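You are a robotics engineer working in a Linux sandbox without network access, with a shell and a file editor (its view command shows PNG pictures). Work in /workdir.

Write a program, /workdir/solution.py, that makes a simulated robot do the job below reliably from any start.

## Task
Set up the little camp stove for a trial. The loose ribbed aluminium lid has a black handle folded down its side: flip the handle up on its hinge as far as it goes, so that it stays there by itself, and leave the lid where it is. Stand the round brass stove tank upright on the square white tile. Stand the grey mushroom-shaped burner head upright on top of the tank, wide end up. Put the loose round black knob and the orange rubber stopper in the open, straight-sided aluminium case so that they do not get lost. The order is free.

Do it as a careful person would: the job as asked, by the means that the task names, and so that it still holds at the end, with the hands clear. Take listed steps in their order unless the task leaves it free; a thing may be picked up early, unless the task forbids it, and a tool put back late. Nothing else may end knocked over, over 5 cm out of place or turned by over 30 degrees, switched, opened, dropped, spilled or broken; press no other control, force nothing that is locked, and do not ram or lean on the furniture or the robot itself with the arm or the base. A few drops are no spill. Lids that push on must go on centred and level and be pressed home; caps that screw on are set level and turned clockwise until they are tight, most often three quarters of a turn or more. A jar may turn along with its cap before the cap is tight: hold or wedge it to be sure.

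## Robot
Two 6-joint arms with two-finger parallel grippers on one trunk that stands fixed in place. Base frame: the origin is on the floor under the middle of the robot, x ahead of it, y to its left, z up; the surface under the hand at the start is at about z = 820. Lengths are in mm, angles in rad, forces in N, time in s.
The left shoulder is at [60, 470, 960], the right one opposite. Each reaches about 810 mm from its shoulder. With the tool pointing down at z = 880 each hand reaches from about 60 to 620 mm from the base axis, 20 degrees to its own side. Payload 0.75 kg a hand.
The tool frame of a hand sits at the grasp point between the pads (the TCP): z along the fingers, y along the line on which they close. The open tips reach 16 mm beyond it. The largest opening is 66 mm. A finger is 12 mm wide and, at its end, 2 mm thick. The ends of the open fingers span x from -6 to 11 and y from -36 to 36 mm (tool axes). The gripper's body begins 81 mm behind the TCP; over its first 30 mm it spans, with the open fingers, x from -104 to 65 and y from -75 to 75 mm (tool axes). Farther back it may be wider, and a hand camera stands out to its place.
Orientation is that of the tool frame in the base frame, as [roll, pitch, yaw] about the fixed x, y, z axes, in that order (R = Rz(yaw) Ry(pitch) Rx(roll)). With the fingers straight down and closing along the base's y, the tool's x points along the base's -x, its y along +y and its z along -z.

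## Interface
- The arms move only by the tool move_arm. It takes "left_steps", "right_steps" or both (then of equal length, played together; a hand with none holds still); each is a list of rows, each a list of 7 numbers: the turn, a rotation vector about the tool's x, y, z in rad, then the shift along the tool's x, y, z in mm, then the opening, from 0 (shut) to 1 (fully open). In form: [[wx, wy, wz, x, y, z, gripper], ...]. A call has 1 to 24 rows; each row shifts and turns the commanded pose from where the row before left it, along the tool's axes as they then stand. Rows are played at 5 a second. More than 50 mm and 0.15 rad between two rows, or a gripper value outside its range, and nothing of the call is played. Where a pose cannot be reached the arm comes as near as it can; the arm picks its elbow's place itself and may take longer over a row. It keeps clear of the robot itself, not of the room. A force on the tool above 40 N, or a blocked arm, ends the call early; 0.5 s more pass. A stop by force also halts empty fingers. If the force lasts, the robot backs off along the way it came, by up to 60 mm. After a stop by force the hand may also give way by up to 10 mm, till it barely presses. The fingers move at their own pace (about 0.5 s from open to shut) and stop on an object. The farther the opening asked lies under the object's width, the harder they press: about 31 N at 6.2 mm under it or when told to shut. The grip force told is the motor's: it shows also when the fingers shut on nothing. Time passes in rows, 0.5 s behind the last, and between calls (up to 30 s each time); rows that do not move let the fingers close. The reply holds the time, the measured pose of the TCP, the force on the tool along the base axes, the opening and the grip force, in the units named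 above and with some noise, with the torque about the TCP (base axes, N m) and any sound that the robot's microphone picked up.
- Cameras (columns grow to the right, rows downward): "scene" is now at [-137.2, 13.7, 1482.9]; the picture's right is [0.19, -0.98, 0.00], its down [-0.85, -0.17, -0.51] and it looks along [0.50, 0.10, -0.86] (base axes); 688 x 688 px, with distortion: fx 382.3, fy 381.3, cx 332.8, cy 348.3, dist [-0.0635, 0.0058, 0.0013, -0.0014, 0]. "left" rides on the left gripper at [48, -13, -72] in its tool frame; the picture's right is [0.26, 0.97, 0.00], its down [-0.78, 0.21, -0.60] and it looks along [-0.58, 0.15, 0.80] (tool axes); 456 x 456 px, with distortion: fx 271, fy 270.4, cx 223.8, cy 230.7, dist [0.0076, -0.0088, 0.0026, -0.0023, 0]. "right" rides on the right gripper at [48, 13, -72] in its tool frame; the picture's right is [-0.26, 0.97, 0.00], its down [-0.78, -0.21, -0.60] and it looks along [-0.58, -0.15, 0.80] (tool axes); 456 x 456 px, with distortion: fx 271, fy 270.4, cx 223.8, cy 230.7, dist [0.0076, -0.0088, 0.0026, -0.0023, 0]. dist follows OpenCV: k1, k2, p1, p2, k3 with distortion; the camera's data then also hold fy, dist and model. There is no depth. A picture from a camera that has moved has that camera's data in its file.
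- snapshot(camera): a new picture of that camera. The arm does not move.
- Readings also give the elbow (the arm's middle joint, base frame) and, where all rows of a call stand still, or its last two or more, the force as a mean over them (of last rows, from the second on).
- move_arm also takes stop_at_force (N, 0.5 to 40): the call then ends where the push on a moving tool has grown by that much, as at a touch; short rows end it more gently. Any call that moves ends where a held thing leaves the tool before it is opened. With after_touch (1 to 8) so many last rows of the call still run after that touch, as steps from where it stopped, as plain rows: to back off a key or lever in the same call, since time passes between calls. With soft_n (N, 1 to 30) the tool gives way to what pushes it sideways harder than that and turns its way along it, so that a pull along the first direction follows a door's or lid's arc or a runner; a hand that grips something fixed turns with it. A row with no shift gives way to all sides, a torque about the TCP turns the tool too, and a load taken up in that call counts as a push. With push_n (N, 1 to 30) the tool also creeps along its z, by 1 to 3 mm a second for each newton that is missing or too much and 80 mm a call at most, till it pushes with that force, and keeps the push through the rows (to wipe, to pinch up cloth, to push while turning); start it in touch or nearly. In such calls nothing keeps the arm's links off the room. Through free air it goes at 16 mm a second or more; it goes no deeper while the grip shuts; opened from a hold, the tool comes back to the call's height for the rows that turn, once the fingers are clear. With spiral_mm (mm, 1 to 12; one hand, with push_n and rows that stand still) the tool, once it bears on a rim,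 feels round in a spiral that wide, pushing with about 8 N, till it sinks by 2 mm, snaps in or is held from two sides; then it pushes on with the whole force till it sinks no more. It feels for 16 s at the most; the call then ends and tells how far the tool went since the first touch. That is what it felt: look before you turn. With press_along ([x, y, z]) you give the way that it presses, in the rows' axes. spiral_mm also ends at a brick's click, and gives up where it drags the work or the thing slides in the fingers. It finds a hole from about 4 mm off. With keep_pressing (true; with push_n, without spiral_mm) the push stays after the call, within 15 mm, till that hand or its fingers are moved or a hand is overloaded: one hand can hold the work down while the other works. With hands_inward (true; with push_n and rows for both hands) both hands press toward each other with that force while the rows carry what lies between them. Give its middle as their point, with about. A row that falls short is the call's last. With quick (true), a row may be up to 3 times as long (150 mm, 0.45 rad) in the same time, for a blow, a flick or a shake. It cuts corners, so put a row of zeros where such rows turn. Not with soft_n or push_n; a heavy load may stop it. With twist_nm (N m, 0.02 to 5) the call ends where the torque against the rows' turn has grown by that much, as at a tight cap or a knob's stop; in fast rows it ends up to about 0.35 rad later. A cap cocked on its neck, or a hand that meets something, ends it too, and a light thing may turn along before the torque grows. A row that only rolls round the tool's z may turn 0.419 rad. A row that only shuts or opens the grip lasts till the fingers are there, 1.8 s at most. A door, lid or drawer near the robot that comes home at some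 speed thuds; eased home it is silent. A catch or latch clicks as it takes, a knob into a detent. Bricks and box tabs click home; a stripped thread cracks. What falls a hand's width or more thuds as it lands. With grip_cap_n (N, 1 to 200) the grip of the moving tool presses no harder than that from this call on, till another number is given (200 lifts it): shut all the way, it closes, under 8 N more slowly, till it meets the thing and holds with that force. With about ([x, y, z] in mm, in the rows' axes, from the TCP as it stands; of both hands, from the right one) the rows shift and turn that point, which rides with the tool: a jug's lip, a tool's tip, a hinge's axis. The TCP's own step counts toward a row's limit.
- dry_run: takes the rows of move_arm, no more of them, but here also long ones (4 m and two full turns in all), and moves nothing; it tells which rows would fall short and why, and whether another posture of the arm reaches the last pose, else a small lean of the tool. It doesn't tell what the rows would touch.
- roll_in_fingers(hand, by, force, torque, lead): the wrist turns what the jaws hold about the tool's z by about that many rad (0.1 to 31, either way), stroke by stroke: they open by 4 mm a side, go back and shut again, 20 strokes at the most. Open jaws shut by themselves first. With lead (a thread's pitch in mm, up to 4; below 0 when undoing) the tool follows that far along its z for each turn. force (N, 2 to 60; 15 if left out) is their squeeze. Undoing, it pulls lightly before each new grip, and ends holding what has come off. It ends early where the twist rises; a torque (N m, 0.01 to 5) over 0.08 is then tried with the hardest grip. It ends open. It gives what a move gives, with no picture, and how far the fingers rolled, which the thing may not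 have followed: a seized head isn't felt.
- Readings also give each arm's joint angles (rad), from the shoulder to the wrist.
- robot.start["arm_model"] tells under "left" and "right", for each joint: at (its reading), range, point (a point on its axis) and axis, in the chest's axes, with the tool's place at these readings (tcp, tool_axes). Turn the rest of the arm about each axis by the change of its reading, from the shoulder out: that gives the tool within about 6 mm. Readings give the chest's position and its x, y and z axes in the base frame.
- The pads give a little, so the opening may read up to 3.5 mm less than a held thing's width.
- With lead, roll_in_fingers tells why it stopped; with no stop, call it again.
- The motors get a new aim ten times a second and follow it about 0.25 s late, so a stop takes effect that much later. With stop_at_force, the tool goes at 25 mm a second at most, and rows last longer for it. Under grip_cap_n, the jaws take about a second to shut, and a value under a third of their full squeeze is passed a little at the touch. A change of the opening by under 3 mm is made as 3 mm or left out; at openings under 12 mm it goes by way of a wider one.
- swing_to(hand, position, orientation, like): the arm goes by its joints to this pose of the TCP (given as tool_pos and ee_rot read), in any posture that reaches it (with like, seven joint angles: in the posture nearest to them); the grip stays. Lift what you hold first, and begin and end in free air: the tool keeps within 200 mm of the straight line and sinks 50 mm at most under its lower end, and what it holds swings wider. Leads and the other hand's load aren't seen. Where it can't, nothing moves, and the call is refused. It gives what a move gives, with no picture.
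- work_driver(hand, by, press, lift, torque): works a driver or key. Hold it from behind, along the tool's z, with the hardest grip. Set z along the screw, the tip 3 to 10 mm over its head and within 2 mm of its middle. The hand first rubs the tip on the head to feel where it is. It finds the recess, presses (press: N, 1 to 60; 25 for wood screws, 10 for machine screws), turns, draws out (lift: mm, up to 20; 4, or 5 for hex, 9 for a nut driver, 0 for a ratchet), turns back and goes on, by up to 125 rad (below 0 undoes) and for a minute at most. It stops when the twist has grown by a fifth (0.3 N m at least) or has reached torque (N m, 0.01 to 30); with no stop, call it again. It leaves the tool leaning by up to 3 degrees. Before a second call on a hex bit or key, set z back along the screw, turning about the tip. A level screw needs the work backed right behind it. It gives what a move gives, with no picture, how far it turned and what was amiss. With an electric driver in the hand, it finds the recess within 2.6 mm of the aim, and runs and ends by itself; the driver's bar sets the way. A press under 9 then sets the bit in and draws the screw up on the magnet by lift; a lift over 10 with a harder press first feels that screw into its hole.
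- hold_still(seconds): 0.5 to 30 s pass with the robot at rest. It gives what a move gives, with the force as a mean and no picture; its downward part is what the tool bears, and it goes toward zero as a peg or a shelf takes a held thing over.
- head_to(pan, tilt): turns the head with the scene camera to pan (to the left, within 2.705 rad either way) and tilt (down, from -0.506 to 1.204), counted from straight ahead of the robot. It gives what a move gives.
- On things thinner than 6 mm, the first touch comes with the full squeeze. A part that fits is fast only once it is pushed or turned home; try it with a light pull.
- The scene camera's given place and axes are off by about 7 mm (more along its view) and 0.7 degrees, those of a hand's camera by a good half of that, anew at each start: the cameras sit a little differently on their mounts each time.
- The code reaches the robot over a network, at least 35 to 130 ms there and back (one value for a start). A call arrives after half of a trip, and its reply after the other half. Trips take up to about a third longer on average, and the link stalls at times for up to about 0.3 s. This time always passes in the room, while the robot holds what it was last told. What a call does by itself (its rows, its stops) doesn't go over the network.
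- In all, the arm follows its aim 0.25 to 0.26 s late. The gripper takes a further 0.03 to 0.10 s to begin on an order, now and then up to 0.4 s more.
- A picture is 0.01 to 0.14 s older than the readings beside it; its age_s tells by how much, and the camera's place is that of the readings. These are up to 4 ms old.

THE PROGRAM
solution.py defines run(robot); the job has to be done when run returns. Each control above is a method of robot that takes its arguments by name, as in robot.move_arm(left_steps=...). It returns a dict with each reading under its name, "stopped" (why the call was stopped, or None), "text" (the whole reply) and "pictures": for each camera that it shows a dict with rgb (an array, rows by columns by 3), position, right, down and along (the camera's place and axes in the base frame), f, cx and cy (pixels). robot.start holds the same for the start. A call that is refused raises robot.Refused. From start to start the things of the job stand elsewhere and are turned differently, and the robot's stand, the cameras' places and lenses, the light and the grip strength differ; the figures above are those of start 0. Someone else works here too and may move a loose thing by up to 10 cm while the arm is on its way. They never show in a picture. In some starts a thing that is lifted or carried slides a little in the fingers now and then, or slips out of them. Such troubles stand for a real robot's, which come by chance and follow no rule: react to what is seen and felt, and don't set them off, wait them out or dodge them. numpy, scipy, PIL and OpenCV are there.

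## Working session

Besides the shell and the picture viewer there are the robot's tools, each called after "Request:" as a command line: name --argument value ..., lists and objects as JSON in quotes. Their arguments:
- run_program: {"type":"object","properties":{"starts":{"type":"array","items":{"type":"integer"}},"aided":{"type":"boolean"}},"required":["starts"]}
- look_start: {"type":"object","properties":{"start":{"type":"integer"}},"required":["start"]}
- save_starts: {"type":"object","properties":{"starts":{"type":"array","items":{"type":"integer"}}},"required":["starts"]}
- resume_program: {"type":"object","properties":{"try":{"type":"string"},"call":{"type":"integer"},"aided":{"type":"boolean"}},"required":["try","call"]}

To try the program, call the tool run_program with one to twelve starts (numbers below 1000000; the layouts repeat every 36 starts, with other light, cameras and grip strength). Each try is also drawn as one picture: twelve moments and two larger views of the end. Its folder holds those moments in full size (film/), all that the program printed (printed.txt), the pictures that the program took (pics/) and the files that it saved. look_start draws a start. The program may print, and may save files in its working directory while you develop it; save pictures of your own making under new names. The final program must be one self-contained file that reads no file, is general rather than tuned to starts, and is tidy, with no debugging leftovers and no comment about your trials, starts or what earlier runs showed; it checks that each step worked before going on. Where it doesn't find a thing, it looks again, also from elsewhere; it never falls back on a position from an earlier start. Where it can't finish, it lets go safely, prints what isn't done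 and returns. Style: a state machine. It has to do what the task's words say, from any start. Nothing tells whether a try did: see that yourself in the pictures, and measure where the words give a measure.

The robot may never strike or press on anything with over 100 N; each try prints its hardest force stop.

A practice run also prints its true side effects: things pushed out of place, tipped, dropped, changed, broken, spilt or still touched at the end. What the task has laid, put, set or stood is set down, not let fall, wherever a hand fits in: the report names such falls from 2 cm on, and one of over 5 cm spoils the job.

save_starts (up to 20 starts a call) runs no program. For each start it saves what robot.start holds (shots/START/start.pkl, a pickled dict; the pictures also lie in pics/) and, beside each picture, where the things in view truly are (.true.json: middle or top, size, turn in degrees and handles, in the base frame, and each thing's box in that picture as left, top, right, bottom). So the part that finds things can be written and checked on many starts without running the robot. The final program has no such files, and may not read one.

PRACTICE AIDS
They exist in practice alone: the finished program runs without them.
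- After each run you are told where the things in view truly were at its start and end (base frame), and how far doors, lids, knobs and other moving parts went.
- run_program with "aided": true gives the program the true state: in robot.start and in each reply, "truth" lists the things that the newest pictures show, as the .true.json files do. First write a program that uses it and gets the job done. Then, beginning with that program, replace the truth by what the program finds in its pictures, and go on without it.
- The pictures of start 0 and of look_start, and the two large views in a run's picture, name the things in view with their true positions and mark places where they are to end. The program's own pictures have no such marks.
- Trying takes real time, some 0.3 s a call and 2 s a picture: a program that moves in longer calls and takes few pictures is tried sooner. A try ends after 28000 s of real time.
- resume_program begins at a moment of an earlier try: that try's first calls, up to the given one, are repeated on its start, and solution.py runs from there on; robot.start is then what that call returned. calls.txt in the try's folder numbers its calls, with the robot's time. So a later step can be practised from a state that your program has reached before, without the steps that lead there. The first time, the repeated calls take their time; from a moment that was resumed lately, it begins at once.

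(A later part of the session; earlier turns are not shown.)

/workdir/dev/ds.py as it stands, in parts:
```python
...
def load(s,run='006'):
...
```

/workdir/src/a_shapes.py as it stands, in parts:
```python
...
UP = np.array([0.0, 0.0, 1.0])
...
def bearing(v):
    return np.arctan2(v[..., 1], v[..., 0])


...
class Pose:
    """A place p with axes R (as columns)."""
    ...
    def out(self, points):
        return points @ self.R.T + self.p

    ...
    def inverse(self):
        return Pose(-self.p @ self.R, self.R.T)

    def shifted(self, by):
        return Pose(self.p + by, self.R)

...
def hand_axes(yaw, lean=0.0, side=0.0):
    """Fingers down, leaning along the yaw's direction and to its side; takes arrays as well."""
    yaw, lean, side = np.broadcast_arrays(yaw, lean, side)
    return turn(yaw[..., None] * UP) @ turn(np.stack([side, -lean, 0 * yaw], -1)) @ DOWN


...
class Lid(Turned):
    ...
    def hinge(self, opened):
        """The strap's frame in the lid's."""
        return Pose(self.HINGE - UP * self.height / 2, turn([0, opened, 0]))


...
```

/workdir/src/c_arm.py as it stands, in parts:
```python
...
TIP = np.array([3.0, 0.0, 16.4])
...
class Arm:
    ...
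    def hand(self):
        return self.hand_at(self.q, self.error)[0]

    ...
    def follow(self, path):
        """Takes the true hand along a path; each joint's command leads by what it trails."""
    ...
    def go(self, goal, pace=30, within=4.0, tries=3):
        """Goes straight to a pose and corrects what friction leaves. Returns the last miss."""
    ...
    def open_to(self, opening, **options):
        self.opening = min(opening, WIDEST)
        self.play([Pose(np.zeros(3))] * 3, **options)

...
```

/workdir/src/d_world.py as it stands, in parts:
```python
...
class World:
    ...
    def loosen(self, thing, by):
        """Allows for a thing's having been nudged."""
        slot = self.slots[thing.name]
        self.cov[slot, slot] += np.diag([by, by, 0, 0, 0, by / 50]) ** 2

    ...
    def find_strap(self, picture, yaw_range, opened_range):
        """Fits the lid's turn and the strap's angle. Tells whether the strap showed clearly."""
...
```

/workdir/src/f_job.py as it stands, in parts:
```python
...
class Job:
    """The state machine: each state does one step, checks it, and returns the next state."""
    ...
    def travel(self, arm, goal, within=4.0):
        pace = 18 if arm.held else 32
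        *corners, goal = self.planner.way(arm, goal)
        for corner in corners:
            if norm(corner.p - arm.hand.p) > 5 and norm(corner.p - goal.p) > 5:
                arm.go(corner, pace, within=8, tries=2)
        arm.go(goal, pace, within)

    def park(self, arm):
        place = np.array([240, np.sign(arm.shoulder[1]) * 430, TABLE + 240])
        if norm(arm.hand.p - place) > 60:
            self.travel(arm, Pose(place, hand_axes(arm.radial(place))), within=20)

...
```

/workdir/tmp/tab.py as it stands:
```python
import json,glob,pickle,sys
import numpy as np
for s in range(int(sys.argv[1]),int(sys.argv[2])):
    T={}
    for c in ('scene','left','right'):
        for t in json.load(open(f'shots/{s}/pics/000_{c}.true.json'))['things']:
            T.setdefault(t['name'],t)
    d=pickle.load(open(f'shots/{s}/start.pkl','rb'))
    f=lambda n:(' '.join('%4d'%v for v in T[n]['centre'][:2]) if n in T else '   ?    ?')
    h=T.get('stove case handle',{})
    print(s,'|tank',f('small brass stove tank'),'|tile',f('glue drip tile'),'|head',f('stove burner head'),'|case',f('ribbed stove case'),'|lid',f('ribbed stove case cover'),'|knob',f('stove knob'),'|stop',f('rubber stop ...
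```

```bash
cd /workdir && cat build.py dev/devtail.py dev/lib.py dev/x1.py dev/u4.py dev/u1.py tmp/mont.py; rm -f tmp/all.pkl tmp/all2.pkl; ls runs/007_start0 runs/007_start0/film
```

```text
import glob,sys,re
src=''.join(open(f).read() for f in sorted(glob.glob('/workdir/src/*.py')))
if 'final' not in sys.argv:
    states=re.findall(r'^    def (\w+)\(self\):',src[src.index('# ---- states'):],re.M)
    states=[x for x in states if not x.endswith('_pose')]
    src+=open('/workdir/dev/devtail.py').read().replace('STATES_',repr(states))
    for extra in sys.argv[1:]: src+=open(extra).read()
open('/workdir/solution.py','w').write(src); compile(src,'solution.py','exec'); print(src.count('\n'),'lines')


# ================================================================ development only
import pickle as _pickle, time as _time, traceback as _tb
np.set_printoptions(linewidth=200, suppress=True, precision=1)
_NAMES={'small brass stove tank':'tank','stove burner head':'head','rubber stopper':'stopper','stove knob':'knob','ribbed stove case':'case','ribbed stove case cover':'lid','glue drip tile':'tile','stove case handle':'handle'}
_LOG=open('log.txt','w'); _TRUTH={}
def _p(*a): print(*a,file=_LOG,flush=True)
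class _Proxy:
    def __init__(s,r): s._r=r; s.start=r.start; s.Refused=r.Refused; s.log=[]; s.t=0; s.n=0
    def __getattr__(s,name):
        def call(**k):
            rep=getattr(s._r,name)(**k); s.log.append((name,k,rep)); s.t=rep.get('t',s.t); s.n+=1
            for t in rep.get('truth') or []:
                if t['name'] in _NAMES: _TRUTH[_NAMES[t['name']]]=t
            if 'ound' in rep.get('text','') and 'sound' in rep['text'].lower(): _p('   SOUND',[l for l in rep['text'].split('\n') if 'sound' in l.lower()])
            return rep
        return call
def _wrap(cls,name,after):
    f=getattr(cls,name)
    def g(self,*a,**k):
        r=f(self,*a,**k); after(self,r,*a,**k); return r
    g.__name__=name; setattr(cls,name,g)
def _fit(w,r,*a,**k): w._sup=getattr(w,'_sup',[])+[r.support]
_wrap(World,'fit',_fit)
def _looked(w,pic,camera,data=None):
    s=' ; '.join(' '.join(f'{t.name[:2]}{v*100:.0f}' for t,v in x.items()) for x in w._sup[:1]+w._sup[1:][-1:]); w._sup=[]
    a=w.arms.get(camera); x=''
    if a and a.held: x=f' grip {a.held.grip.p} tilt {np.degrees(a.held.tilt):.1f} sup {pic._gs:.2f}'
    _p(f'  #{w.robot.n} look {camera}: {s}{x}',*(['MISSING']+m if (m:=[n for n,t in w.things.items() if t.missing]) else []))
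    im=(255*(pic.rgb/255.)**.7).astype(np.uint8); solids=[t for t in w.things.values() if t.pose]
    for t in solids:
        for u,v in pic.project(pic.outline(t,t.pose,solids,4)[0]): cv2.circle(im,(int(u+.5),int(v+.5)),0,(255,0,0) if t.missing else (0,255,0),-1)
    cv2.imwrite(f'ov{w.robot.n:03d}_{camera}.jpg',im[...,::-1],[1,93])
_wrap(World,'look',_looked)
def _pf(pic,r,*a,**k): pic._gs=max(r[1],getattr(pic,'_gs',0))
_wrap(Picture,'fit',_pf)
def _went(a,r,*x,**k): _p(f'    #{a.robot.n} {a.side[0]} at {a.hand.p} miss {a.reachable(x[0][-1]).p-a.hand.p} ang {np.degrees(norm(turn_of(x[0][-1].R@a.hand.R.T))):.1f} gap {a.gap} F {a.robot.log[-1][2][a.side+"_wrist_force"]}')
_wrap(Arm,'follow',_went)
def _state(name):
    f=getattr(Job,name)
    def g(self):
        _p(f'#{self.robot.n} t={self.robot.t} cpu={_time.process_time():.0f} {name.upper()}',self.thing.name if self.thing else '')
        if name=='approach': _p('   plan',round(self.plan.cost,1),self.plan.arm.side,self.plan.goal and self.plan.goal.name,np.degrees(self.plan.angles))
        if name=='set_down': _p('   settings',self.settings[:3],np.degrees(self.settings[3:]))
        if name=='choose':
            _p('   est ',' '.join(f'{n[:2]}{t.pose.p}' for n,t in self.things.items() if t.pose))
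            if _TRUTH: _p('   true',' '.join(f'{n[:2]}{np.array(_TRUTH[n]["centre"])}' for n in self.things if n in _TRUTH))
        try: return f(self)
        except Exception as e: _p('   TROUBLE',repr(e)); raise
    g.__name__=name; setattr(Job,name,g)
for _n in STATES_: _state(_n)
def run(robot):
    r=_Proxy(robot); t0=_time.time()
    try: Job(r).run()
    finally:
        _pickle.dump((r.start,r.log),open('log.pkl','wb')); print('calls',r.n,'t',r.t,'real %.0f cpu %.0f'%(_time.time()-t0,_time.process_time()))
import sys,pickle,json,time,glob,os
ROOT='/workdir/'
exec(''.join(open(f).read() for f in sorted(glob.glob(ROOT+'src/*.py'))))
np.set_printoptions(linewidth=200,suppress=True,precision=2)
NAMES={'small brass stove tank':'tank','stove burner head':'head','rubber stopper':'stopper','stove knob':'knob','ribbed stove case':'case','ribbed stove case cover':'lid','glue drip tile':'tile'}
class Fake:
    Refused=RuntimeError
    def __init__(s,st): s.start=st
def truth_of(s): return {NAMES[t['name']]:np.array(t['centre']) for c in('scene','left','right') for t in json.load(open(ROOT+f'shots/{s}/pics/000_{c}.true.json'))['things'] if t['name'] in NAMES}
def start_of(s): return pickle.load(open(ROOT+f'shots/{s}/start.pkl','rb'))
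from PIL import Image
def dots(img,px,col,k=1):
    for u,v in px: cv2.circle(img,(int(round((u+.5)*k-.5)),int(round((v+.5)*k-.5))),0 if k==1 else 1,col,-1)
def bright(rgb): return (255*(rgb/255.)**.65).astype(np.uint8)
def sheet(ims,cols,out=ROOT+'tmp/a.png'):
    h=max(i.shape[0] for i in ims); w=max(i.shape[1] for i in ims); W=np.zeros((h*((len(ims)+cols-1)//cols),w*cols,3),np.uint8)
    for n,i in enumerate(ims): W[n//cols*h:n//cols*h+i.shape[0],n%cols*w:n%cols*w+i.shape[1]]=i
    Image.fromarray(W).save(out)

def _exp(self):
    w=self.world; T=self.things; a=self.arm=w.arms['left']; case=T['case']
    def at(xy,tipz,roll=0,lean=0):
        R=hand_axes(a.radial(xy)+roll,lean); return Pose(np.r_[xy[:2],tipz]-R@np.array([0,0,16.4]),R)
    self.travel(a,at(case.pose.p,950)); self.look()
    for dz in(-15,-5,15,5):
        a.follow(a.line(a.hand,a.hand.shifted(UP*dz),10)); q0=a.q; out=[]
        for i in range(4): a.read(self.robot.hold_still(seconds=0.5)); out.append((a.q-q0)*1e3)
        print('settle',dz,*out)
    a.opening=14; a.go(at(case.pose.p,905),within=1); self.look()
    for z in(880,862,856,850,844,838,832):
        a.go(at(case.pose.p,z),8,within=.8,tries=4); w.loosen(case,2); self.look(); zz=a.hand.out(np.array([0,0,16.4]))
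        a.open_to(66); g=a.gap; a.open_to(14); print('case tip z %.1f off'%zz[2],zz[:2]-case.pose.p[:2],'gap',g,_TRUTH['case']['centre'])
    a.go(at(case.pose.p,870),8); a.go(at(case.pose.p,930),8); a.opening=66; self.park(a)
    a=self.arm=w.arms['right']; k=T['knob']; self.travel(a,at(k.pose.p,930)); self.look()
    for roll in(0,.25,.5):
        a.go(at(k.pose.p,850,roll),within=1); self.look()
        for z in((833,831,829,827,824) if roll==0 else (831,826)):
            a.opening=56; a.go(at(k.pose.p,z,roll),8,within=.6,tries=4); w.loosen(k,1); self.look(); zz=a.hand.out(np.array([0,0,16.4]))
            a.open_to(0); g=a.gap; a.open_to(56); print('knob tip z %.1f'%zz[2],'gap',g,'hand yaw %.0f'%np.degrees(hand_angles(a.hand.R)[0]),_TRUTH['knob']['yaw'])
    a.go(at(k.pose.p,900))
Job.choose=_exp
from lib import *
def world_of(s):
    st=start_of(s); tr=truth_of(s); w=World(Fake(st))
    for n,t in w.things.items(): t.pose=t.resting(tr[n][:2],TABLE); t.missing=False
    w.things['lid'].pose=w.things['lid'].resting(tr['lid'][:2],TABLE,np.radians(192.7))
    p=Planner(w); p.front=min(v[0] for v in tr.values()); return w,p
if __name__=='__main__':
  for s in range(int(sys.argv[1]),int(sys.argv[2])):
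    w,p=world_of(s); out=f'{s:2d}'; t0=time.time()
    for n,g in GOALS.items():
        th=w.things[n]; out+=' | '+n[:2]
        for leg in range(3):
            pl=p.move(th,w.things[g])
            if not pl: out+=' NONE'; break
            grip=Pose(*grasp_poses(th,*pl.angles)).inverse()@th.pose
            c,se=p.place(pl.arm,th,pl.goal,grip); h=Pose(*place_poses(pl.arm,th,pl.goal,grip,se)); th.pose=th.resting((h@grip).p[:2],pl.goal.floor if pl.goal else TABLE)
            out+=f' {pl.arm.side[0].upper()}{pl.cost:.0f}/{c:.0f} l{pl.angles[1]*100:.0f}'+('' if pl.goal else ' >')
            if pl.goal and g=='case': out+=f' (off{norm(se[:2]):.0f} dr{se[2]:.0f} ti{np.degrees(norm(se[4:])):.0f})'
            if pl.goal: break
    print(out,'%.0fs'%(time.time()-t0),flush=True)
from lib import *
mounts=pickle.load(open('mounts.pkl','rb'))
M={'left':[48.27,-12.89,-71.94],'right':[48.29,12.73,-72.59]}
_seek=World.seek; TR=[]
def seek(s,c,p,t): _seek(s,c,p,t); TR.append(f'{t.name[:2]}{s.trials}'.replace(' ',''))
World.seek=seek
for s in range(int(sys.argv[1]),int(sys.argv[2])):
    st=start_of(s); tr=truth_of(s); t0=time.time(); w=World(Fake(st)); out=f'{s:2d}'; TR.clear()
    for c in('scene','left','right'):
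        pic=w.look(c,st['pictures'][c])
        if c=='scene':
            ok=w.find_strap(pic,np.pi,(0,0))
        else: out+=' mnt %.1f'%norm(w.arms[c].mount.p-M[c]-mounts[s,c][:3])
    e=[norm(t.pose.p[:2]-tr[n][:2]) if t.pose else 999 for n,t in w.things.items()]
    print(out,'err %.0f'%max(e),*TR,flush=True)
import sys,glob
from PIL import Image, ImageDraw
def mont(files,out,cols=4,size=456):
    rows=(len(files)+cols-1)//cols
    W=Image.new('RGB',(cols*size,rows*size))
    for i,f in enumerate(files):
        im=Image.open(f).convert('RGB').resize((size,size),Image.LANCZOS)
        ImageDraw.Draw(im).text((3,3),f.split('/')[-1],fill=(255,255,0))
        W.paste(im,((i%cols)*size,(i//cols)*size))
    W.save(out)
if __name__=='__main__':
    mont(sys.argv[4:],sys.argv[1],int(sys.argv[2]),int(sys.argv[3]))
runs/007_start0:
calls.txt
film
film.png
log.pkl
log.txt
ov000_left.jpg
ov000_right.jpg
ov000_scene.jpg
ov005_scene.jpg
ov008_left.jpg
ov011_left.jpg
ov015_left.jpg
ov019_left.jpg
ov023_left.jpg
ov027_left.jpg
ov035_left.jpg
ov041_scene.jpg
ov043_left.jpg
ov046_left.jpg
ov050_left.jpg
ov057_left.jpg
ov063_left.jpg
ov065_left.jpg
ov073_left.jpg
ov075_scene.jpg
ov080_left.jpg
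ov084_left.jpg
ov088_left.jpg
ov092_left.jpg
ov100_left.jpg
ov103_left.jpg
ov107_left.jpg
ov111_left.jpg
ov115_left.jpg
ov123_left.jpg
ov126_scene.jpg
ov128_left.jpg
ov130_left.jpg
ov134_left.jpg
ov136_left.jpg
ov142_left.jpg
ov147_left.jpg
ov151_left.jpg
ov155_left.jpg
ov159_left.jpg
ov163_left.jpg
ov167_left.jpg
ov171_left.jpg
ov175_left.jpg
ov179_left.jpg
ov183_left.jpg
ov187_left.jpg
ov191_left.jpg
ov199_left.jpg
ov202_scene.jpg
ov204_left.jpg
ov206_left.jpg
ov210_left.jpg
ov217_left.jpg
ov220_left.jpg
ov224_left.jpg
ov232_left.jpg
ov234_scene.jpg
pics
printed.txt
solution.py

runs/007_start0/film:
00_0s.png
01_28s.png
02_47s.png
03_73s.png
04_91s.png
05_110s.png
06_143s.png
07_169s.png
08_205s.png
09_256s.png
10_296s.png
11_338s.png
```

View /workdir/start0/pics/000_scene.png

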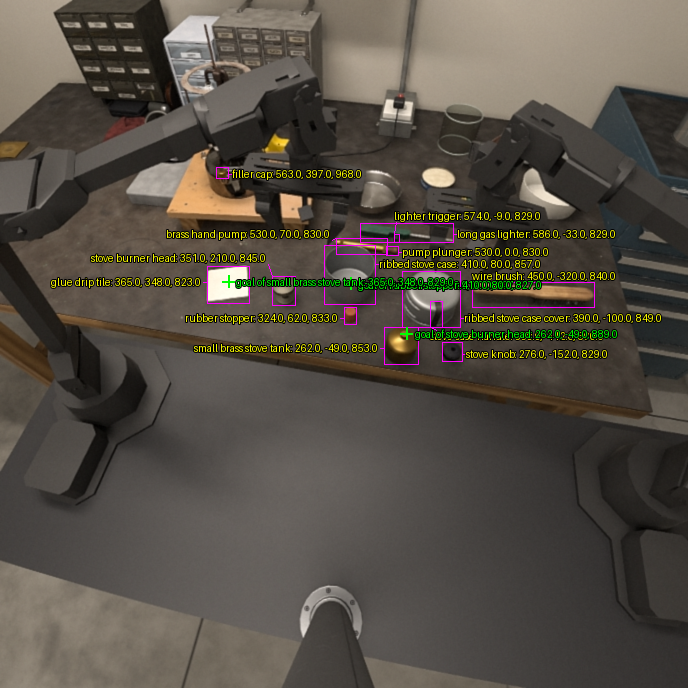

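```bash
cd /workdir && ls runs/004_start0/pics runs/005_start0/pics runs/006_start0/pics | head -150 | tr '\n' ' '; python3 - <<'E'
import json
d=json.load(open('/workdir/shots/0/pics/000_scene.true.json'))
for t in d['things']:
    if 'case' in t['name']: print(t)
print([k for k in d])
E
cat runs/007_start0/printed.txt | tail -30
```

```text
runs/004_start0/pics: 000_left.json 000_left.png 000_right.json 000_right.png 000_scene.json 000_scene.png 002_right.json 002_right.png 004_right.json 004_right.png 006_right.json 006_right.png 009_right.json 009_right.png 011_right.json 011_right.png 013_right.json 013_right.png 016_right.json 016_right.png 018_right.json 018_right.png 021_left.json 021_left.png 023_left.json 023_left.png 025_left.json 025_left.png 027_left.json 027_left.png 030_left.json 030_left.png 032_left.json 032_left.png 033_scene.json 033_scene.png  runs/005_start0/pics: 000_left.json 000_left.png 000_right.json 000_right.png 000_scene.json 000_scene.png 005_left.json 005_left.png 008_left.json 008_left.png 012_left.json 012_left.png 015_left.json 015_left.png 019_left.json 019_left.png 022_left.json 022_left.png 026_left.json 026_left.png 031_left.json 031_left.png 035_left.json 035_left.png 038_left.json 038_left.png 042_left.json 042_left.png 045_left.json 045_left.png 051_right.json 051_right.png 055_right.json 055_right.png 058_right.json 058_right.png 061_right.json 061_right.png 065_right.json 065_right.png  runs/006_start0/pics: 000_left.json 000_left.png 000_right.json 000_right.png 000_scene.json 000_scene.png 002_left.json 002_left.png 004_right.json 004_right.png 005_scene.json 005_scene.png 007_right.json 007_right.png 009_right.json 009_right.png 012_right.json 012_right.png 014_right.json 014_right.png 017_right.json 017_right.png 019_right.json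 019_right.png 021_right.json 021_right.png 024_right.json 024_right.png 026_right.json 026_right.png 028_right.json 028_right.png 031_right.json 031_right.png 033_right.json 033_right.png 035_right.json 035_right.png 038_left.json 038_left.png 040_left.json 040_left.png 043_left.json 043_left.png 045_left.json 045_left.png 048_left.json 048_left.png 050_left.json 050_left.png 052_left.json 052_left.png 055_left.json 055_left.png 057_left.json 057_left.png 060_left.json 060_left.png 062_left.json 062_left.png 064_left.json 064_left.png 067_left.json 067_left.png 069_left.json 069_left.png {'name': 'stove case handle', 'centre': [338.0, -112.0, 860.0], 'handles': [[334.0, -113.0, 866.0]], 'moves': 'turns', 'axis': [0.22, -0.98, 0.0], 'pivot': [334.0, -113.0, 824.0], 'now': -0.0, 'shut_open': [0.0, 90.0], 'box': [430, 301, 442, 327]}
{'name': 'ribbed stove case', 'centre': [410.0, 80.0, 857.0], 'size': [105.0, 105.0, 75.0], 'yaw': -90.0, 'tilt': 0, 'foot_top_z': [820.0, 895.0], 'box': [324, 245, 375, 304]}
{'name': 'ribbed stove case cover', 'centre': [390.0, -100.0, 849.0], 'size': [111.0, 111.0, 58.0], 'yaw': -90.0, 'tilt': 0, 'foot_top_z': [820.0, 878.0], 'box': [402, 271, 460, 327]}
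['time_s', 'things']
carry: the left arm stopped: stopped in row 15 (left hand): the held thing left the tool; the commanded pose is now the measured one
calls 234 t 338.1 real 461 cpu 46
```

```bash
cd /workdir && python3 tmp/mont.py tmp/a.png 3 600 runs/004_start0/pics/0{04,06,09,11,13,16}_right.png
```

```text
(no output)
```

View /workdir/tmp/a.png

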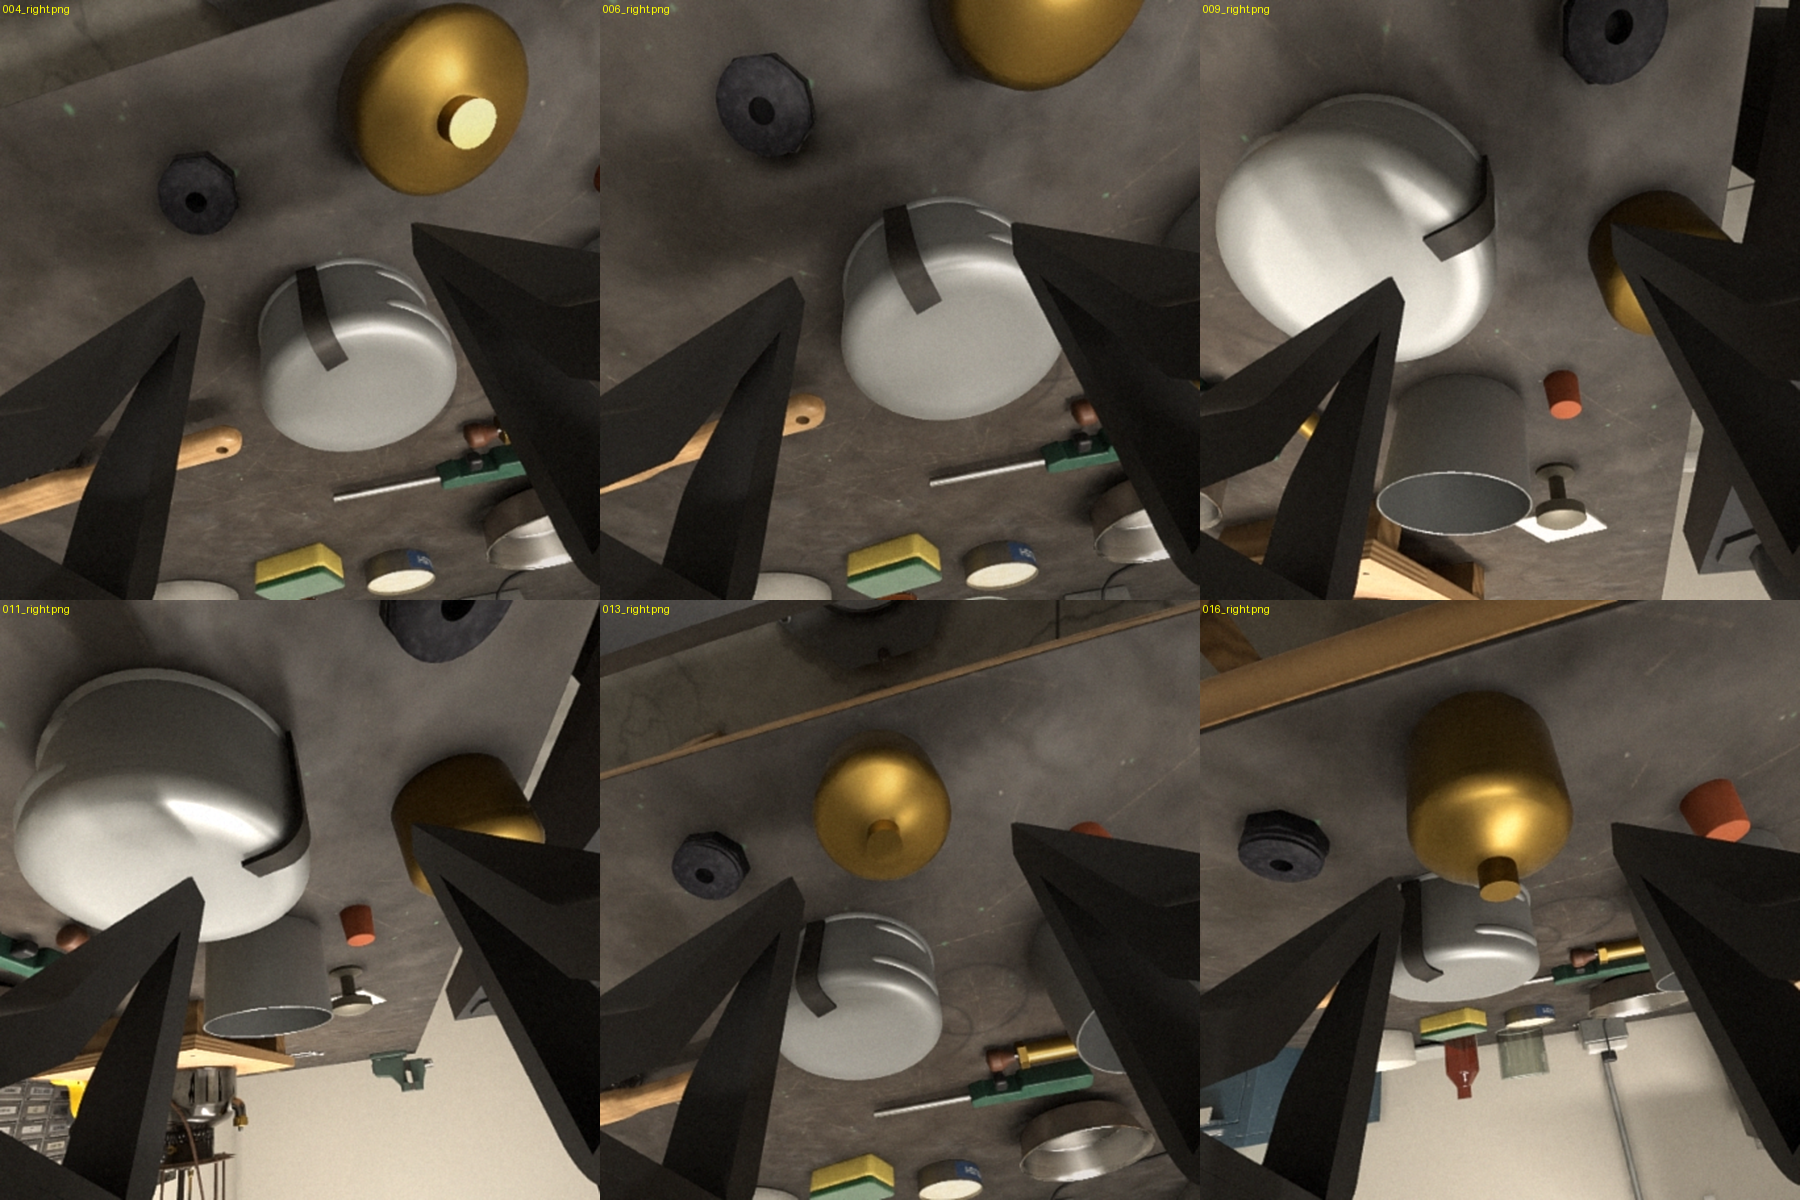

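```bash
cd /workdir && python3 tmp/tab.py 0 36
```

```text
0 |tank  262  -49 |tile  365  348 |head  351  210 |case  410   80 |lid  390 -100 |knob  276 -152 |stop  324   62 |h [334.0, -113.0, 824.0] [0.22, -0.98, 0.0] [820.0, 826.0]
1 |tank  267  -92 |tile  432  281 |head  257   67 |case  402   42 |lid  390 -200 |knob  295 -179 |stop  332  -87 |h [334.0, -212.0, 824.0] [0.22, -0.98, 0.0] [820.0, 826.0]
2 |tank  301   30 |tile  493  252 |head  302  312 |case  440   85 |lid  440 -100 |knob  306 -125 |stop  322  152 |h [384.0, -113.0, 824.0] [0.22, -0.98, 0.0] [820.0, 826.0]
3 |tank  320  -22 |tile  390  365 |head  367  190 |case  444   93 |lid  440 -100 |knob  321 -109 |stop  351   89 |h [384.0, -113.0, 824.0] [0.22, -0.98, 0.0] [820.0, 826.0]
4 |tank  296  -15 |tile  346  338 |head  288  185 |case  420  106 |lid  390 -150 |knob  281 -115 |stop  300   57 |h [334.0, -162.0, 824.0] [0.22, -0.98, 0.0] [820.0, 826.0]
5 |tank  270  -99 |tile  318  292 |head  404  145 |case  427   11 |lid  390 -150 |knob  285 -178 |stop  235   16 |h [334.0, -163.0, 824.0] [0.22, -0.98, 0.0] [820.0, 826.0]
6 |tank  419  -88 |tile  450  198 |head  349  236 |case  447   42 |lid  440 -200 |knob  318 -254 |stop  335   46 |h [384.0, -212.0, 824.0] [0.22, -0.98, 0.0] [820.0, 826.0]
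7 |tank  253   29 |tile  416  216 |head  319  154 |case  372   28 |lid  390 -100 |knob  242 -129 |stop  239  126 |h [334.0, -113.0, 824.0] [0.22, -0.98, 0.0] [820.0, 826.0]
8 |tank  259   61 |tile  327  364 |head  354  207 |case  405   86 |lid  390 -100 |knob  256 -109 |stop  244  233 |h [334.0, -113.0, 824.0] [0.22, -0.98, 0.0] [820.0, 826.0]
9 |tank  250  -78 |tile  295  230 |head  357  118 |case  384  -11 |lid  390 -200 |knob  254 -181 |stop  271   -3 |h [334.0, -212.0, 824.0] [0.22, -0.98, 0.0] [820.0, 826.0]
10 |tank  281  -12 |tile  303  311 |head  317  189 |case  442   57 |lid  390 -150 |knob  249 -173 |stop  317   82 |h [334.0, -162.0, 824.0] [0.22, -0.98, 0.0] [820.0, 826.0]
11 |tank  328 -103 |tile  403  300 |head  353  125 |case  464   50 |lid  440 -200 |knob  310 -221 |stop  298  -25 |h [384.0, -212.0, 824.0] [0.22, -0.98, 0.0] [820.0, 826.0]
12 |tank  247  -34 |tile  334  335 |head  247  142 |case  441    8 |lid  390 -150 |knob  245 -111 |stop  360  162 |h [334.0, -163.0, 824.0] [0.22, -0.98, 0.0] [820.0, 826.0]
13 |tank  335 -115 |tile  403  276 |head  300   35 |case  476   47 |lid  440 -200 |knob  324 -213 |stop  366  -18 |h [384.0, -212.0, 824.0] [0.22, -0.98, 0.0] [820.0, 826.0]
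14 |tank  274  -22 |tile  404  281 |head  283  160 |case  429   86 |lid  390 -100 |knob  245 -116 |stop  293   62 |h [334.0, -113.0, 824.0] [0.22, -0.98, 0.0] [820.0, 826.0]
15 |tank  288  -30 |tile  427  170 |head  273  188 |case  425   28 |lid  390 -150 |knob  256 -191 |stop  272   41 |h [334.0, -162.0, 824.0] [0.22, -0.98, 0.0] [820.0, 826.0]
16 |tank  309  -60 |tile  485  299 |head  366  274 |case  450  126 |lid  440 -150 |knob  314 -170 |stop  359   81 |h [384.0, -163.0, 824.0] [0.22, -0.98, 0.0] [820.0, 826.0]
17 |tank  306   22 |tile  359  328 |head  394  169 |case  471   41 |lid  440 -100 |knob  308 -106 |stop  330  146 |h [384.0, -112.0, 824.0] [0.22, -0.98, 0.0] [820.0, 826.0]
18 |tank  304  -86 |tile  351  184 |head  341   82 |case  479    3 |lid  440 -200 |knob  289 -170 |stop  370   -9 |h [384.0, -213.0, 824.0] [0.22, -0.98, 0.0] [820.0, 826.0]
19 |tank  295   12 |tile  383  241 |head  250  244 |case  420  109 |lid  390 -100 |knob  294  -84 |stop  268  100 |h [334.0, -112.0, 824.0] [0.22, -0.98, 0.0] [820.0, 826.0]
20 |tank  305   36 |tile  326  361 |head  340  253 |case  441  106 |lid  440 -100 |knob  319 -101 |stop  319  172 |h [384.0, -113.0, 824.0] [0.22, -0.98, 0.0] [820.0, 826.0]
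21 |tank  286  -12 |tile  395  319 |head  335  208 |case  401   62 |lid  390 -150 |knob  258 -165 |stop  240   75 |h [334.0, -163.0, 824.0] [0.22, -0.98, 0.0] [820.0, 826.0]
22 |tank  260   36 |tile  310  346 |head  297  237 |case  414  166 |lid  390 -100 |knob  244  -74 |stop  361   70 |h [334.0, -113.0, 824.0] [0.22, -0.98, 0.0] [820.0, 826.0]
23 |tank  268 -102 |tile  395  372 |head  302  103 |case  412   -4 |lid  390 -150 |knob  269 -183 |stop  254   27 |h [334.0, -162.0, 824.0] [0.22, -0.98, 0.0] [820.0, 826.0]
24 |tank  315   34 |tile  333  361 |head  312  184 |case  460  111 |lid  440 -100 |knob  340 -157 |stop  313  117 |h [384.0, -113.0, 824.0] [0.22, -0.98, 0.0] [820.0, 826.0]
25 |tank  318  -81 |tile  348  283 |head  428  172 |case  442   30 |lid  440 -150 |knob  336 -199 |stop  291   22 |h [384.0, -163.0, 824.0] [0.22, -0.98, 0.0] [820.0, 826.0]
26 |tank  280  -62 |tile  306  298 |head  247   90 |case  416    9 |lid  390 -200 |knob  289 -211 |stop  265    8 |h [334.0, -213.0, 824.0] [0.22, -0.98, 0.0] [820.0, 826.0]
27 |tank  331  -11 |tile  380  300 |head  324  191 |case  467   65 |lid  440 -100 |knob  312 -123 |stop  324   93 |h [384.0, -113.0, 824.0] [0.22, -0.98, 0.0] [820.0, 826.0]
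28 |tank  327  -64 |tile  359  345 |head  311  168 |case  451   78 |lid  440 -150 |knob  321 -159 |stop  342   19 |h [384.0, -162.0, 824.0] [0.22, -0.98, 0.0] [820.0, 826.0]
29 |tank  260  -70 |tile  300  330 |head  281  172 |case  428   61 |lid  390 -150 |knob  257 -154 |stop  254  100 |h [334.0, -162.0, 824.0] [0.22, -0.98, 0.0] [820.0, 826.0]
30 |tank  254  -25 |tile  307  395 |head  248  235 |case  389  160 |lid  390 -100 |knob  255 -140 |stop  375   38 |h [334.0, -112.0, 824.0] [0.22, -0.98, 0.0] [820.0, 826.0]
31 |tank  263  -39 |tile  375  299 |head  273   99 |case  406   47 |lid  390 -150 |knob  271 -169 |stop  241   34 |h [334.0, -162.0, 824.0] [0.22, -0.98, 0.0] [820.0, 826.0]
32 |tank  265  -60 |tile  295  248 |head  320  137 |case  433   17 |lid  390 -150 |knob  273 -154 |stop  272   36 |h [334.0, -162.0, 824.0] [0.22, -0.98, 0.0] [820.0, 826.0]
33 |tank  328  -39 |tile  469  369 |head  335  296 |case  424  125 |lid  440 -150 |knob  296 -151 |stop  284  116 |h [384.0, -163.0, 824.0] [0.22, -0.98, 0.0] [820.0, 826.0]
34 |tank  300  -37 |tile  425  185 |head  269  232 |case  434   20 |lid  390 -150 |knob  281 -134 |stop  301   48 |h [334.0, -163.0, 824.0] [0.22, -0.98, 0.0] [820.0, 826.0]
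35 |tank  268  -85 |tile  418  213 |head  300  203 |case  420  -42 |lid  390 -200 |knob  285 -185 |stop  287   76 |h [334.0, -212.0, 824.0] [0.22, -0.98, 0.0] [820.0, 826.0]
```

```bash
cd /workdir && cat > dev/x2.py <<'E'

def _exp(self):
    w=self.world; T=self.things; a=self.arm=w.arms['right']; lid=T['lid']; sh=lid.shape
    def tr(tag):
        h=_TRUTH.get('handle',{}); l=_TRUTH.get('lid',{})
        print(tag,'true now',h.get('now'),'axis',h.get('axis'),'piv',h.get('pivot'),'lid',l.get('centre'),l.get('yaw'),l.get('tilt'),'| est open %.1f yaw %.1f'%(np.degrees(sh.opened),np.degrees(bearing(lid.pose.R[:,0]))),lid.pose.p,'score %.2f'%w.strap_score,'gap',a.gap,'F',self.robot.log[-1][2]['right_wrist_force'])
    pic=w.look('scene'); w.find_strap(pic,np.pi,(0,0)); tr('scene')
    def look(yr=.2,orr=.25):
        pic=self.look(); w.find_strap(pic,yr,(max(sh.opened-orr,0),min(sh.opened+orr,1.65))); return pic
    for lean,to in ((0,.85),(-.1,np.pi/2+.05)):
        def pose():
            st=lid.pose@sh.hinge(sh.opened); R=hand_axes(bearing(lid.pose.R[:,0])+np.pi,lean)
            return Pose(st.out(np.array([-16.4,0,54.5]))-R@(TIP-UP*(3.3 if sh.opened<.2 else 5)),R)
        back=-pose().R[:,2]; a.opening=40
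        self.travel(a,pose().shifted(back*70)); look(); tr('high')
        a.go(pose().shifted(back*25),10,1.5); look(); tr('mid')
        a.opening=26
        a.go(pose().shifted(back*8),10,1); look(); tr('low')
        m=a.go(pose(),6,1,tries=2); self.robot.snapshot(camera='right'); print('miss',m,pose().p-a.hand.p)
        a.open_to(0); self.robot.snapshot(camera='right'); tr('shut')
        grip=(lid.pose@sh.hinge(sh.opened)).inverse()@a.hand
        angs=np.linspace(sh.opened,to,3)
        for a0,a1 in zip(angs,angs[1:]):
            a.follow([lid.pose@sh.hinge(x)@grip for x in np.linspace(a0,a1,9)[1:]]); sh.opened=a1
            self.robot.snapshot(camera='right'); tr('swung'); print('   miss',(lid.pose@sh.hinge(a1)@grip).p-a.hand.p)
        a.open_to(26); self.robot.snapshot(camera='right'); tr('open')
        a.go(a.hand.shifted(-a.hand.R[:,2]*30),10,tries=1); w.loosen(lid,3); look(.3,.5); tr('back')
    a.opening=66
    for roll in(0,1.2):
        st=lid.pose@sh.hinge(sh.opened); R=hand_axes(bearing(lid.pose.R[:,0])+np.pi+roll,0)
        self.travel(a,Pose(st.out(np.array([0,0,30]))+UP*85,R)); look(.3,.5); tr('check')
    self.park(a); pic=w.look('scene'); w.find_strap(pic,.3,(0,1.65)); tr('scene')
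Job.choose=_exp
E
python3 build.py dev/x2.py
```

```text
1400 lines
```

Request:
run_program --starts '[10,33]' --aided true

```text
start 10: the program crashed; ended at 21 s after 5 calls; force stops 0; side effects: ribbed tin handle was not taken as far as it goes; picture: runs/009_start10/film.png
truly, at the start (base frame, mm): stove case handle middle [338.0, -161.0, 860.0], turned to -0.0 degrees (shut 0.0, open 90.0); stove knob middle [249.0, -173.0, 829.0], turned 16.0 degrees; ribbed stove case middle [442.0, 57.0, 857.0], turned 89.0 degrees; rubber stopper middle [317.0, 82.0, 833.0], turned 47.0 degrees; small brass stove tank middle [281.0, -12.0, 853.0], turned 33.0 degrees; glue drip tile middle [303.0, 311.0, 823.0], turned 155.0 degrees; stove burner head middle [317.0, 189.0, 845.0], turned -180.0 degrees; ribbed stove case cover middle [390.0, -150.0, 849.0], turned -90.0 degrees; pump plunger middle [530.0, -50.0, 830.0], slid to 0.0 (shut 0.0, open 90.0); wire brush middle [450.0, -370.0, 840.0], turned -82.0 degrees; brass hand pump middle [530.0, 20.0, 830.0], turned 90.0 degrees; lighter trigger middle [574.0, -59.0, 829.0], slid to -0.0 (shut 0.0, open 9.0); filler cap middle [563.0, 347.0, 968.0], turned -90.0 degrees; long gas lighter middle [586.0, -83.0, 829.0], turned -90.0 degrees; fuel valve wheel middle [654.0, 274.0, 989.0], turned to 0.0 degrees (shut 0.0, open 180.0); looped generator tube middle [630.0, 346.0, 1069.0], turned -90.0 degrees
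truly, at the end (base frame, mm): stove case handle middle [338.0, -161.0, 860.0], turned to -0.0 degrees (shut 0.0, open 90.0); stove knob middle [249.0, -173.0, 829.0], turned 16.0 degrees; ribbed stove case middle [442.0, 57.0, 857.0], turned 89.0 degrees; rubber stopper middle [317.0, 82.0, 833.0], turned 47.0 degrees; small brass stove tank middle [281.0, -12.0, 853.0], turned 33.0 degrees; glue drip tile middle [303.0, 311.0, 823.0], turned 155.0 degrees; stove burner head middle [317.0, 189.0, 845.0], turned -180.0 degrees; wire brush middle [450.0, -370.0, 840.0], turned -82.0 degrees; filler cap middle [563.0, 347.0, 968.0], turned -90.0 degrees; ribbed stove case cover middle [390.0, -150.0, 849.0], turned -90.0 degrees; looped generator tube middle [630.0, 346.0, 1069.0], turned -90.0 degrees; generator jam nut middle [642.0, 344.0, 1023.0], turned to 0.0 degrees (shut 0.0, open 1440.0); lantern mantle middle [651.0, 374.0, 1089.0], turned -90.0 degrees; lantern mantle middle [651.0, 331.0, 1088.0], turned -90.0 degrees; pressure lantern middle [640.0, 350.0, 1052.0], turned -90.0 degrees
truly, parts that move: stove case handle turns from 0 (shut) to 90 (open) degrees: -0 at the start, -0 to -0 on the way, -0 at the end; pump plunger slides from 0 (shut) to 90 (open) mm: 0 at the start, 0 to 0 on the way, 0 at the end; lighter trigger slides from 0 (shut) to 9 (open) mm: -0 at the start, -0 to -0 on the way, -0 at the end; fuel valve wheel turns from 0 (shut) to 180 (open) degrees: 0 at the start, 0 to 0 on the way, 0 at the end; generator jam nut turns from 0 (shut) to 1440 (open) degrees: 0 at the start, 0 to 0 on the way, 0 at the end
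calls 5 t 20.2 real 26 cpu 11
Traceback (most recent call last):
  File "solution.py", line 1365, in run
    try: Job(r).run()
         ~~~~~~~~~~^^
  File "solution.py", line 1148, in run
    state = state()
  File "solution.py", line 1374, in _exp
    pic=w.look('scene'); w.find_strap(pic,np.pi,(0,0)); tr('scene')
                                                        ~~^^^^^^^^^
  File "solution.py", line 1373, in tr
    print(tag,'true now',h.get('now'),'axis',h.get('axis'),'piv',h.get('pivot'),'lid',l.get('centre'),l.get('yaw'),l.get('tilt'),'| est open %.1f yaw %.1f'%(np.degrees(sh.opened),np.degrees(bearing(lid.pose.R[:,0]))),lid.pose.p,'score %.2f'%w.strap_score,'gap',a.gap,'F',self.robot.log[-1][2]['right_wrist_force'])
                                                                                                                                                                                                                                                                               ~~~~~~~~~~~~~~~~~~~~~^^^^^^^^^^^^^^^^^^^^^
KeyError: 'right_wrist_force'

start 33: the program crashed; ended at 23 s after 6 calls; force stops 0; side effects: ribbed tin handle was not taken as far as it goes; picture: runs/009_start33/film.png
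truly, at the start (base frame, mm): stove case handle middle [388.0, -162.0, 860.0], turned to -0.0 degrees (shut 0.0, open 90.0); stove knob middle [296.0, -151.0, 829.0], turned 134.0 degrees; ribbed stove case middle [424.0, 125.0, 857.0], turned 160.0 degrees; rubber stopper middle [284.0, 116.0, 833.0], turned 106.0 degrees; small brass stove tank middle [328.0, -39.0, 853.0], turned 131.0 degrees; glue drip tile middle [469.0, 369.0, 823.0], turned -59.0 degrees; stove burner head middle [335.0, 296.0, 845.0], turned 40.0 degrees; ribbed stove case cover middle [440.0, -150.0, 849.0], turned -90.0 degrees; pump plunger middle [580.0, -50.0, 830.0], slid to 0.0 (shut 0.0, open 90.0); brass hand pump middle [580.0, 20.0, 830.0], turned 90.0 degrees; lighter trigger middle [624.0, -59.0, 829.0], slid to -0.0 (shut 0.0, open 9.0); filler cap middle [613.0, 347.0, 968.0], turned -90.0 degrees; long gas lighter middle [636.0, -83.0, 829.0], turned -90.0 degrees
truly, at the end (base frame, mm): stove case handle middle [388.0, -162.0, 860.0], turned to -0.0 degrees (shut 0.0, open 90.0); stove knob middle [296.0, -151.0, 829.0], turned 134.0 degrees; ribbed stove case middle [424.0, 125.0, 857.0], turned 160.0 degrees; rubber stopper middle [284.0, 116.0, 833.0], turned 106.0 degrees; small brass stove tank middle [328.0, -39.0, 853.0], turned 131.0 degrees; glue drip tile middle [469.0, 369.0, 823.0], turned -59.0 degrees; stove burner head middle [335.0, 296.0, 845.0], turned 40.0 degrees; wire brush middle [500.0, -370.0, 840.0], turned -82.0 degrees; filler cap middle [613.0, 347.0, 968.0], turned -90.0 degrees; ribbed stove case cover middle [440.0, -150.0, 849.0], turned -90.0 degrees
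truly, parts that move: stove case handle turns from 0 (shut) to 90 (open) degrees: -0 at the start, -0 to -0 on the way, -0 at the end; pump plunger slides from 0 (shut) to 90 (open) mm: 0 at the start, 0 to 0 on the way, 0 at the end; lighter trigger slides from 0 (shut) to 9 (open) mm: -0 at the start, -0 to -0 on the way, -0 at the end
calls 6 t 22.7 real 32 cpu 12
Traceback (most recent call last):
  File "solution.py", line 1365, in run
    try: Job(r).run()
         ~~~~~~~~~~^^
  File "solution.py", line 1148, in run
    state = state()
  File "solution.py", line 1374, in _exp
    pic=w.look('scene'); w.find_strap(pic,np.pi,(0,0)); tr('scene')
                                                        ~~^^^^^^^^^
  File "solution.py", line 1373, in tr
    print(tag,'true now',h.get('now'),'axis',h.get('axis'),'piv',h.get('pivot'),'lid',l.get('centre'),l.get('yaw'),l.get('tilt'),'| est open %.1f yaw %.1f'%(np.degrees(sh.opened),np.degrees(bearing(lid.pose.R[:,0]))),lid.pose.p,'score %.2f'%w.strap_score,'gap',a.gap,'F',self.robot.log[-1][2]['right_wrist_force'])
                                                                                                                                                                                                                                                                               ~~~~~~~~~~~~~~~~~~~~~^^^^^^^^^^^^^^^^^^^^^
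KeyError: 'right_wrist_force'
```

```bash
cd /workdir && sed -i "s/self.robot.log\[-1\]\[2\]\['right_wrist_force'\]/[r[2]['right_wrist_force'] for r in self.robot.log if 'right_wrist_force' in r[2]][-1]/" dev/x2.py && python3 build.py dev/x2.py
```

```text
1400 lines
```

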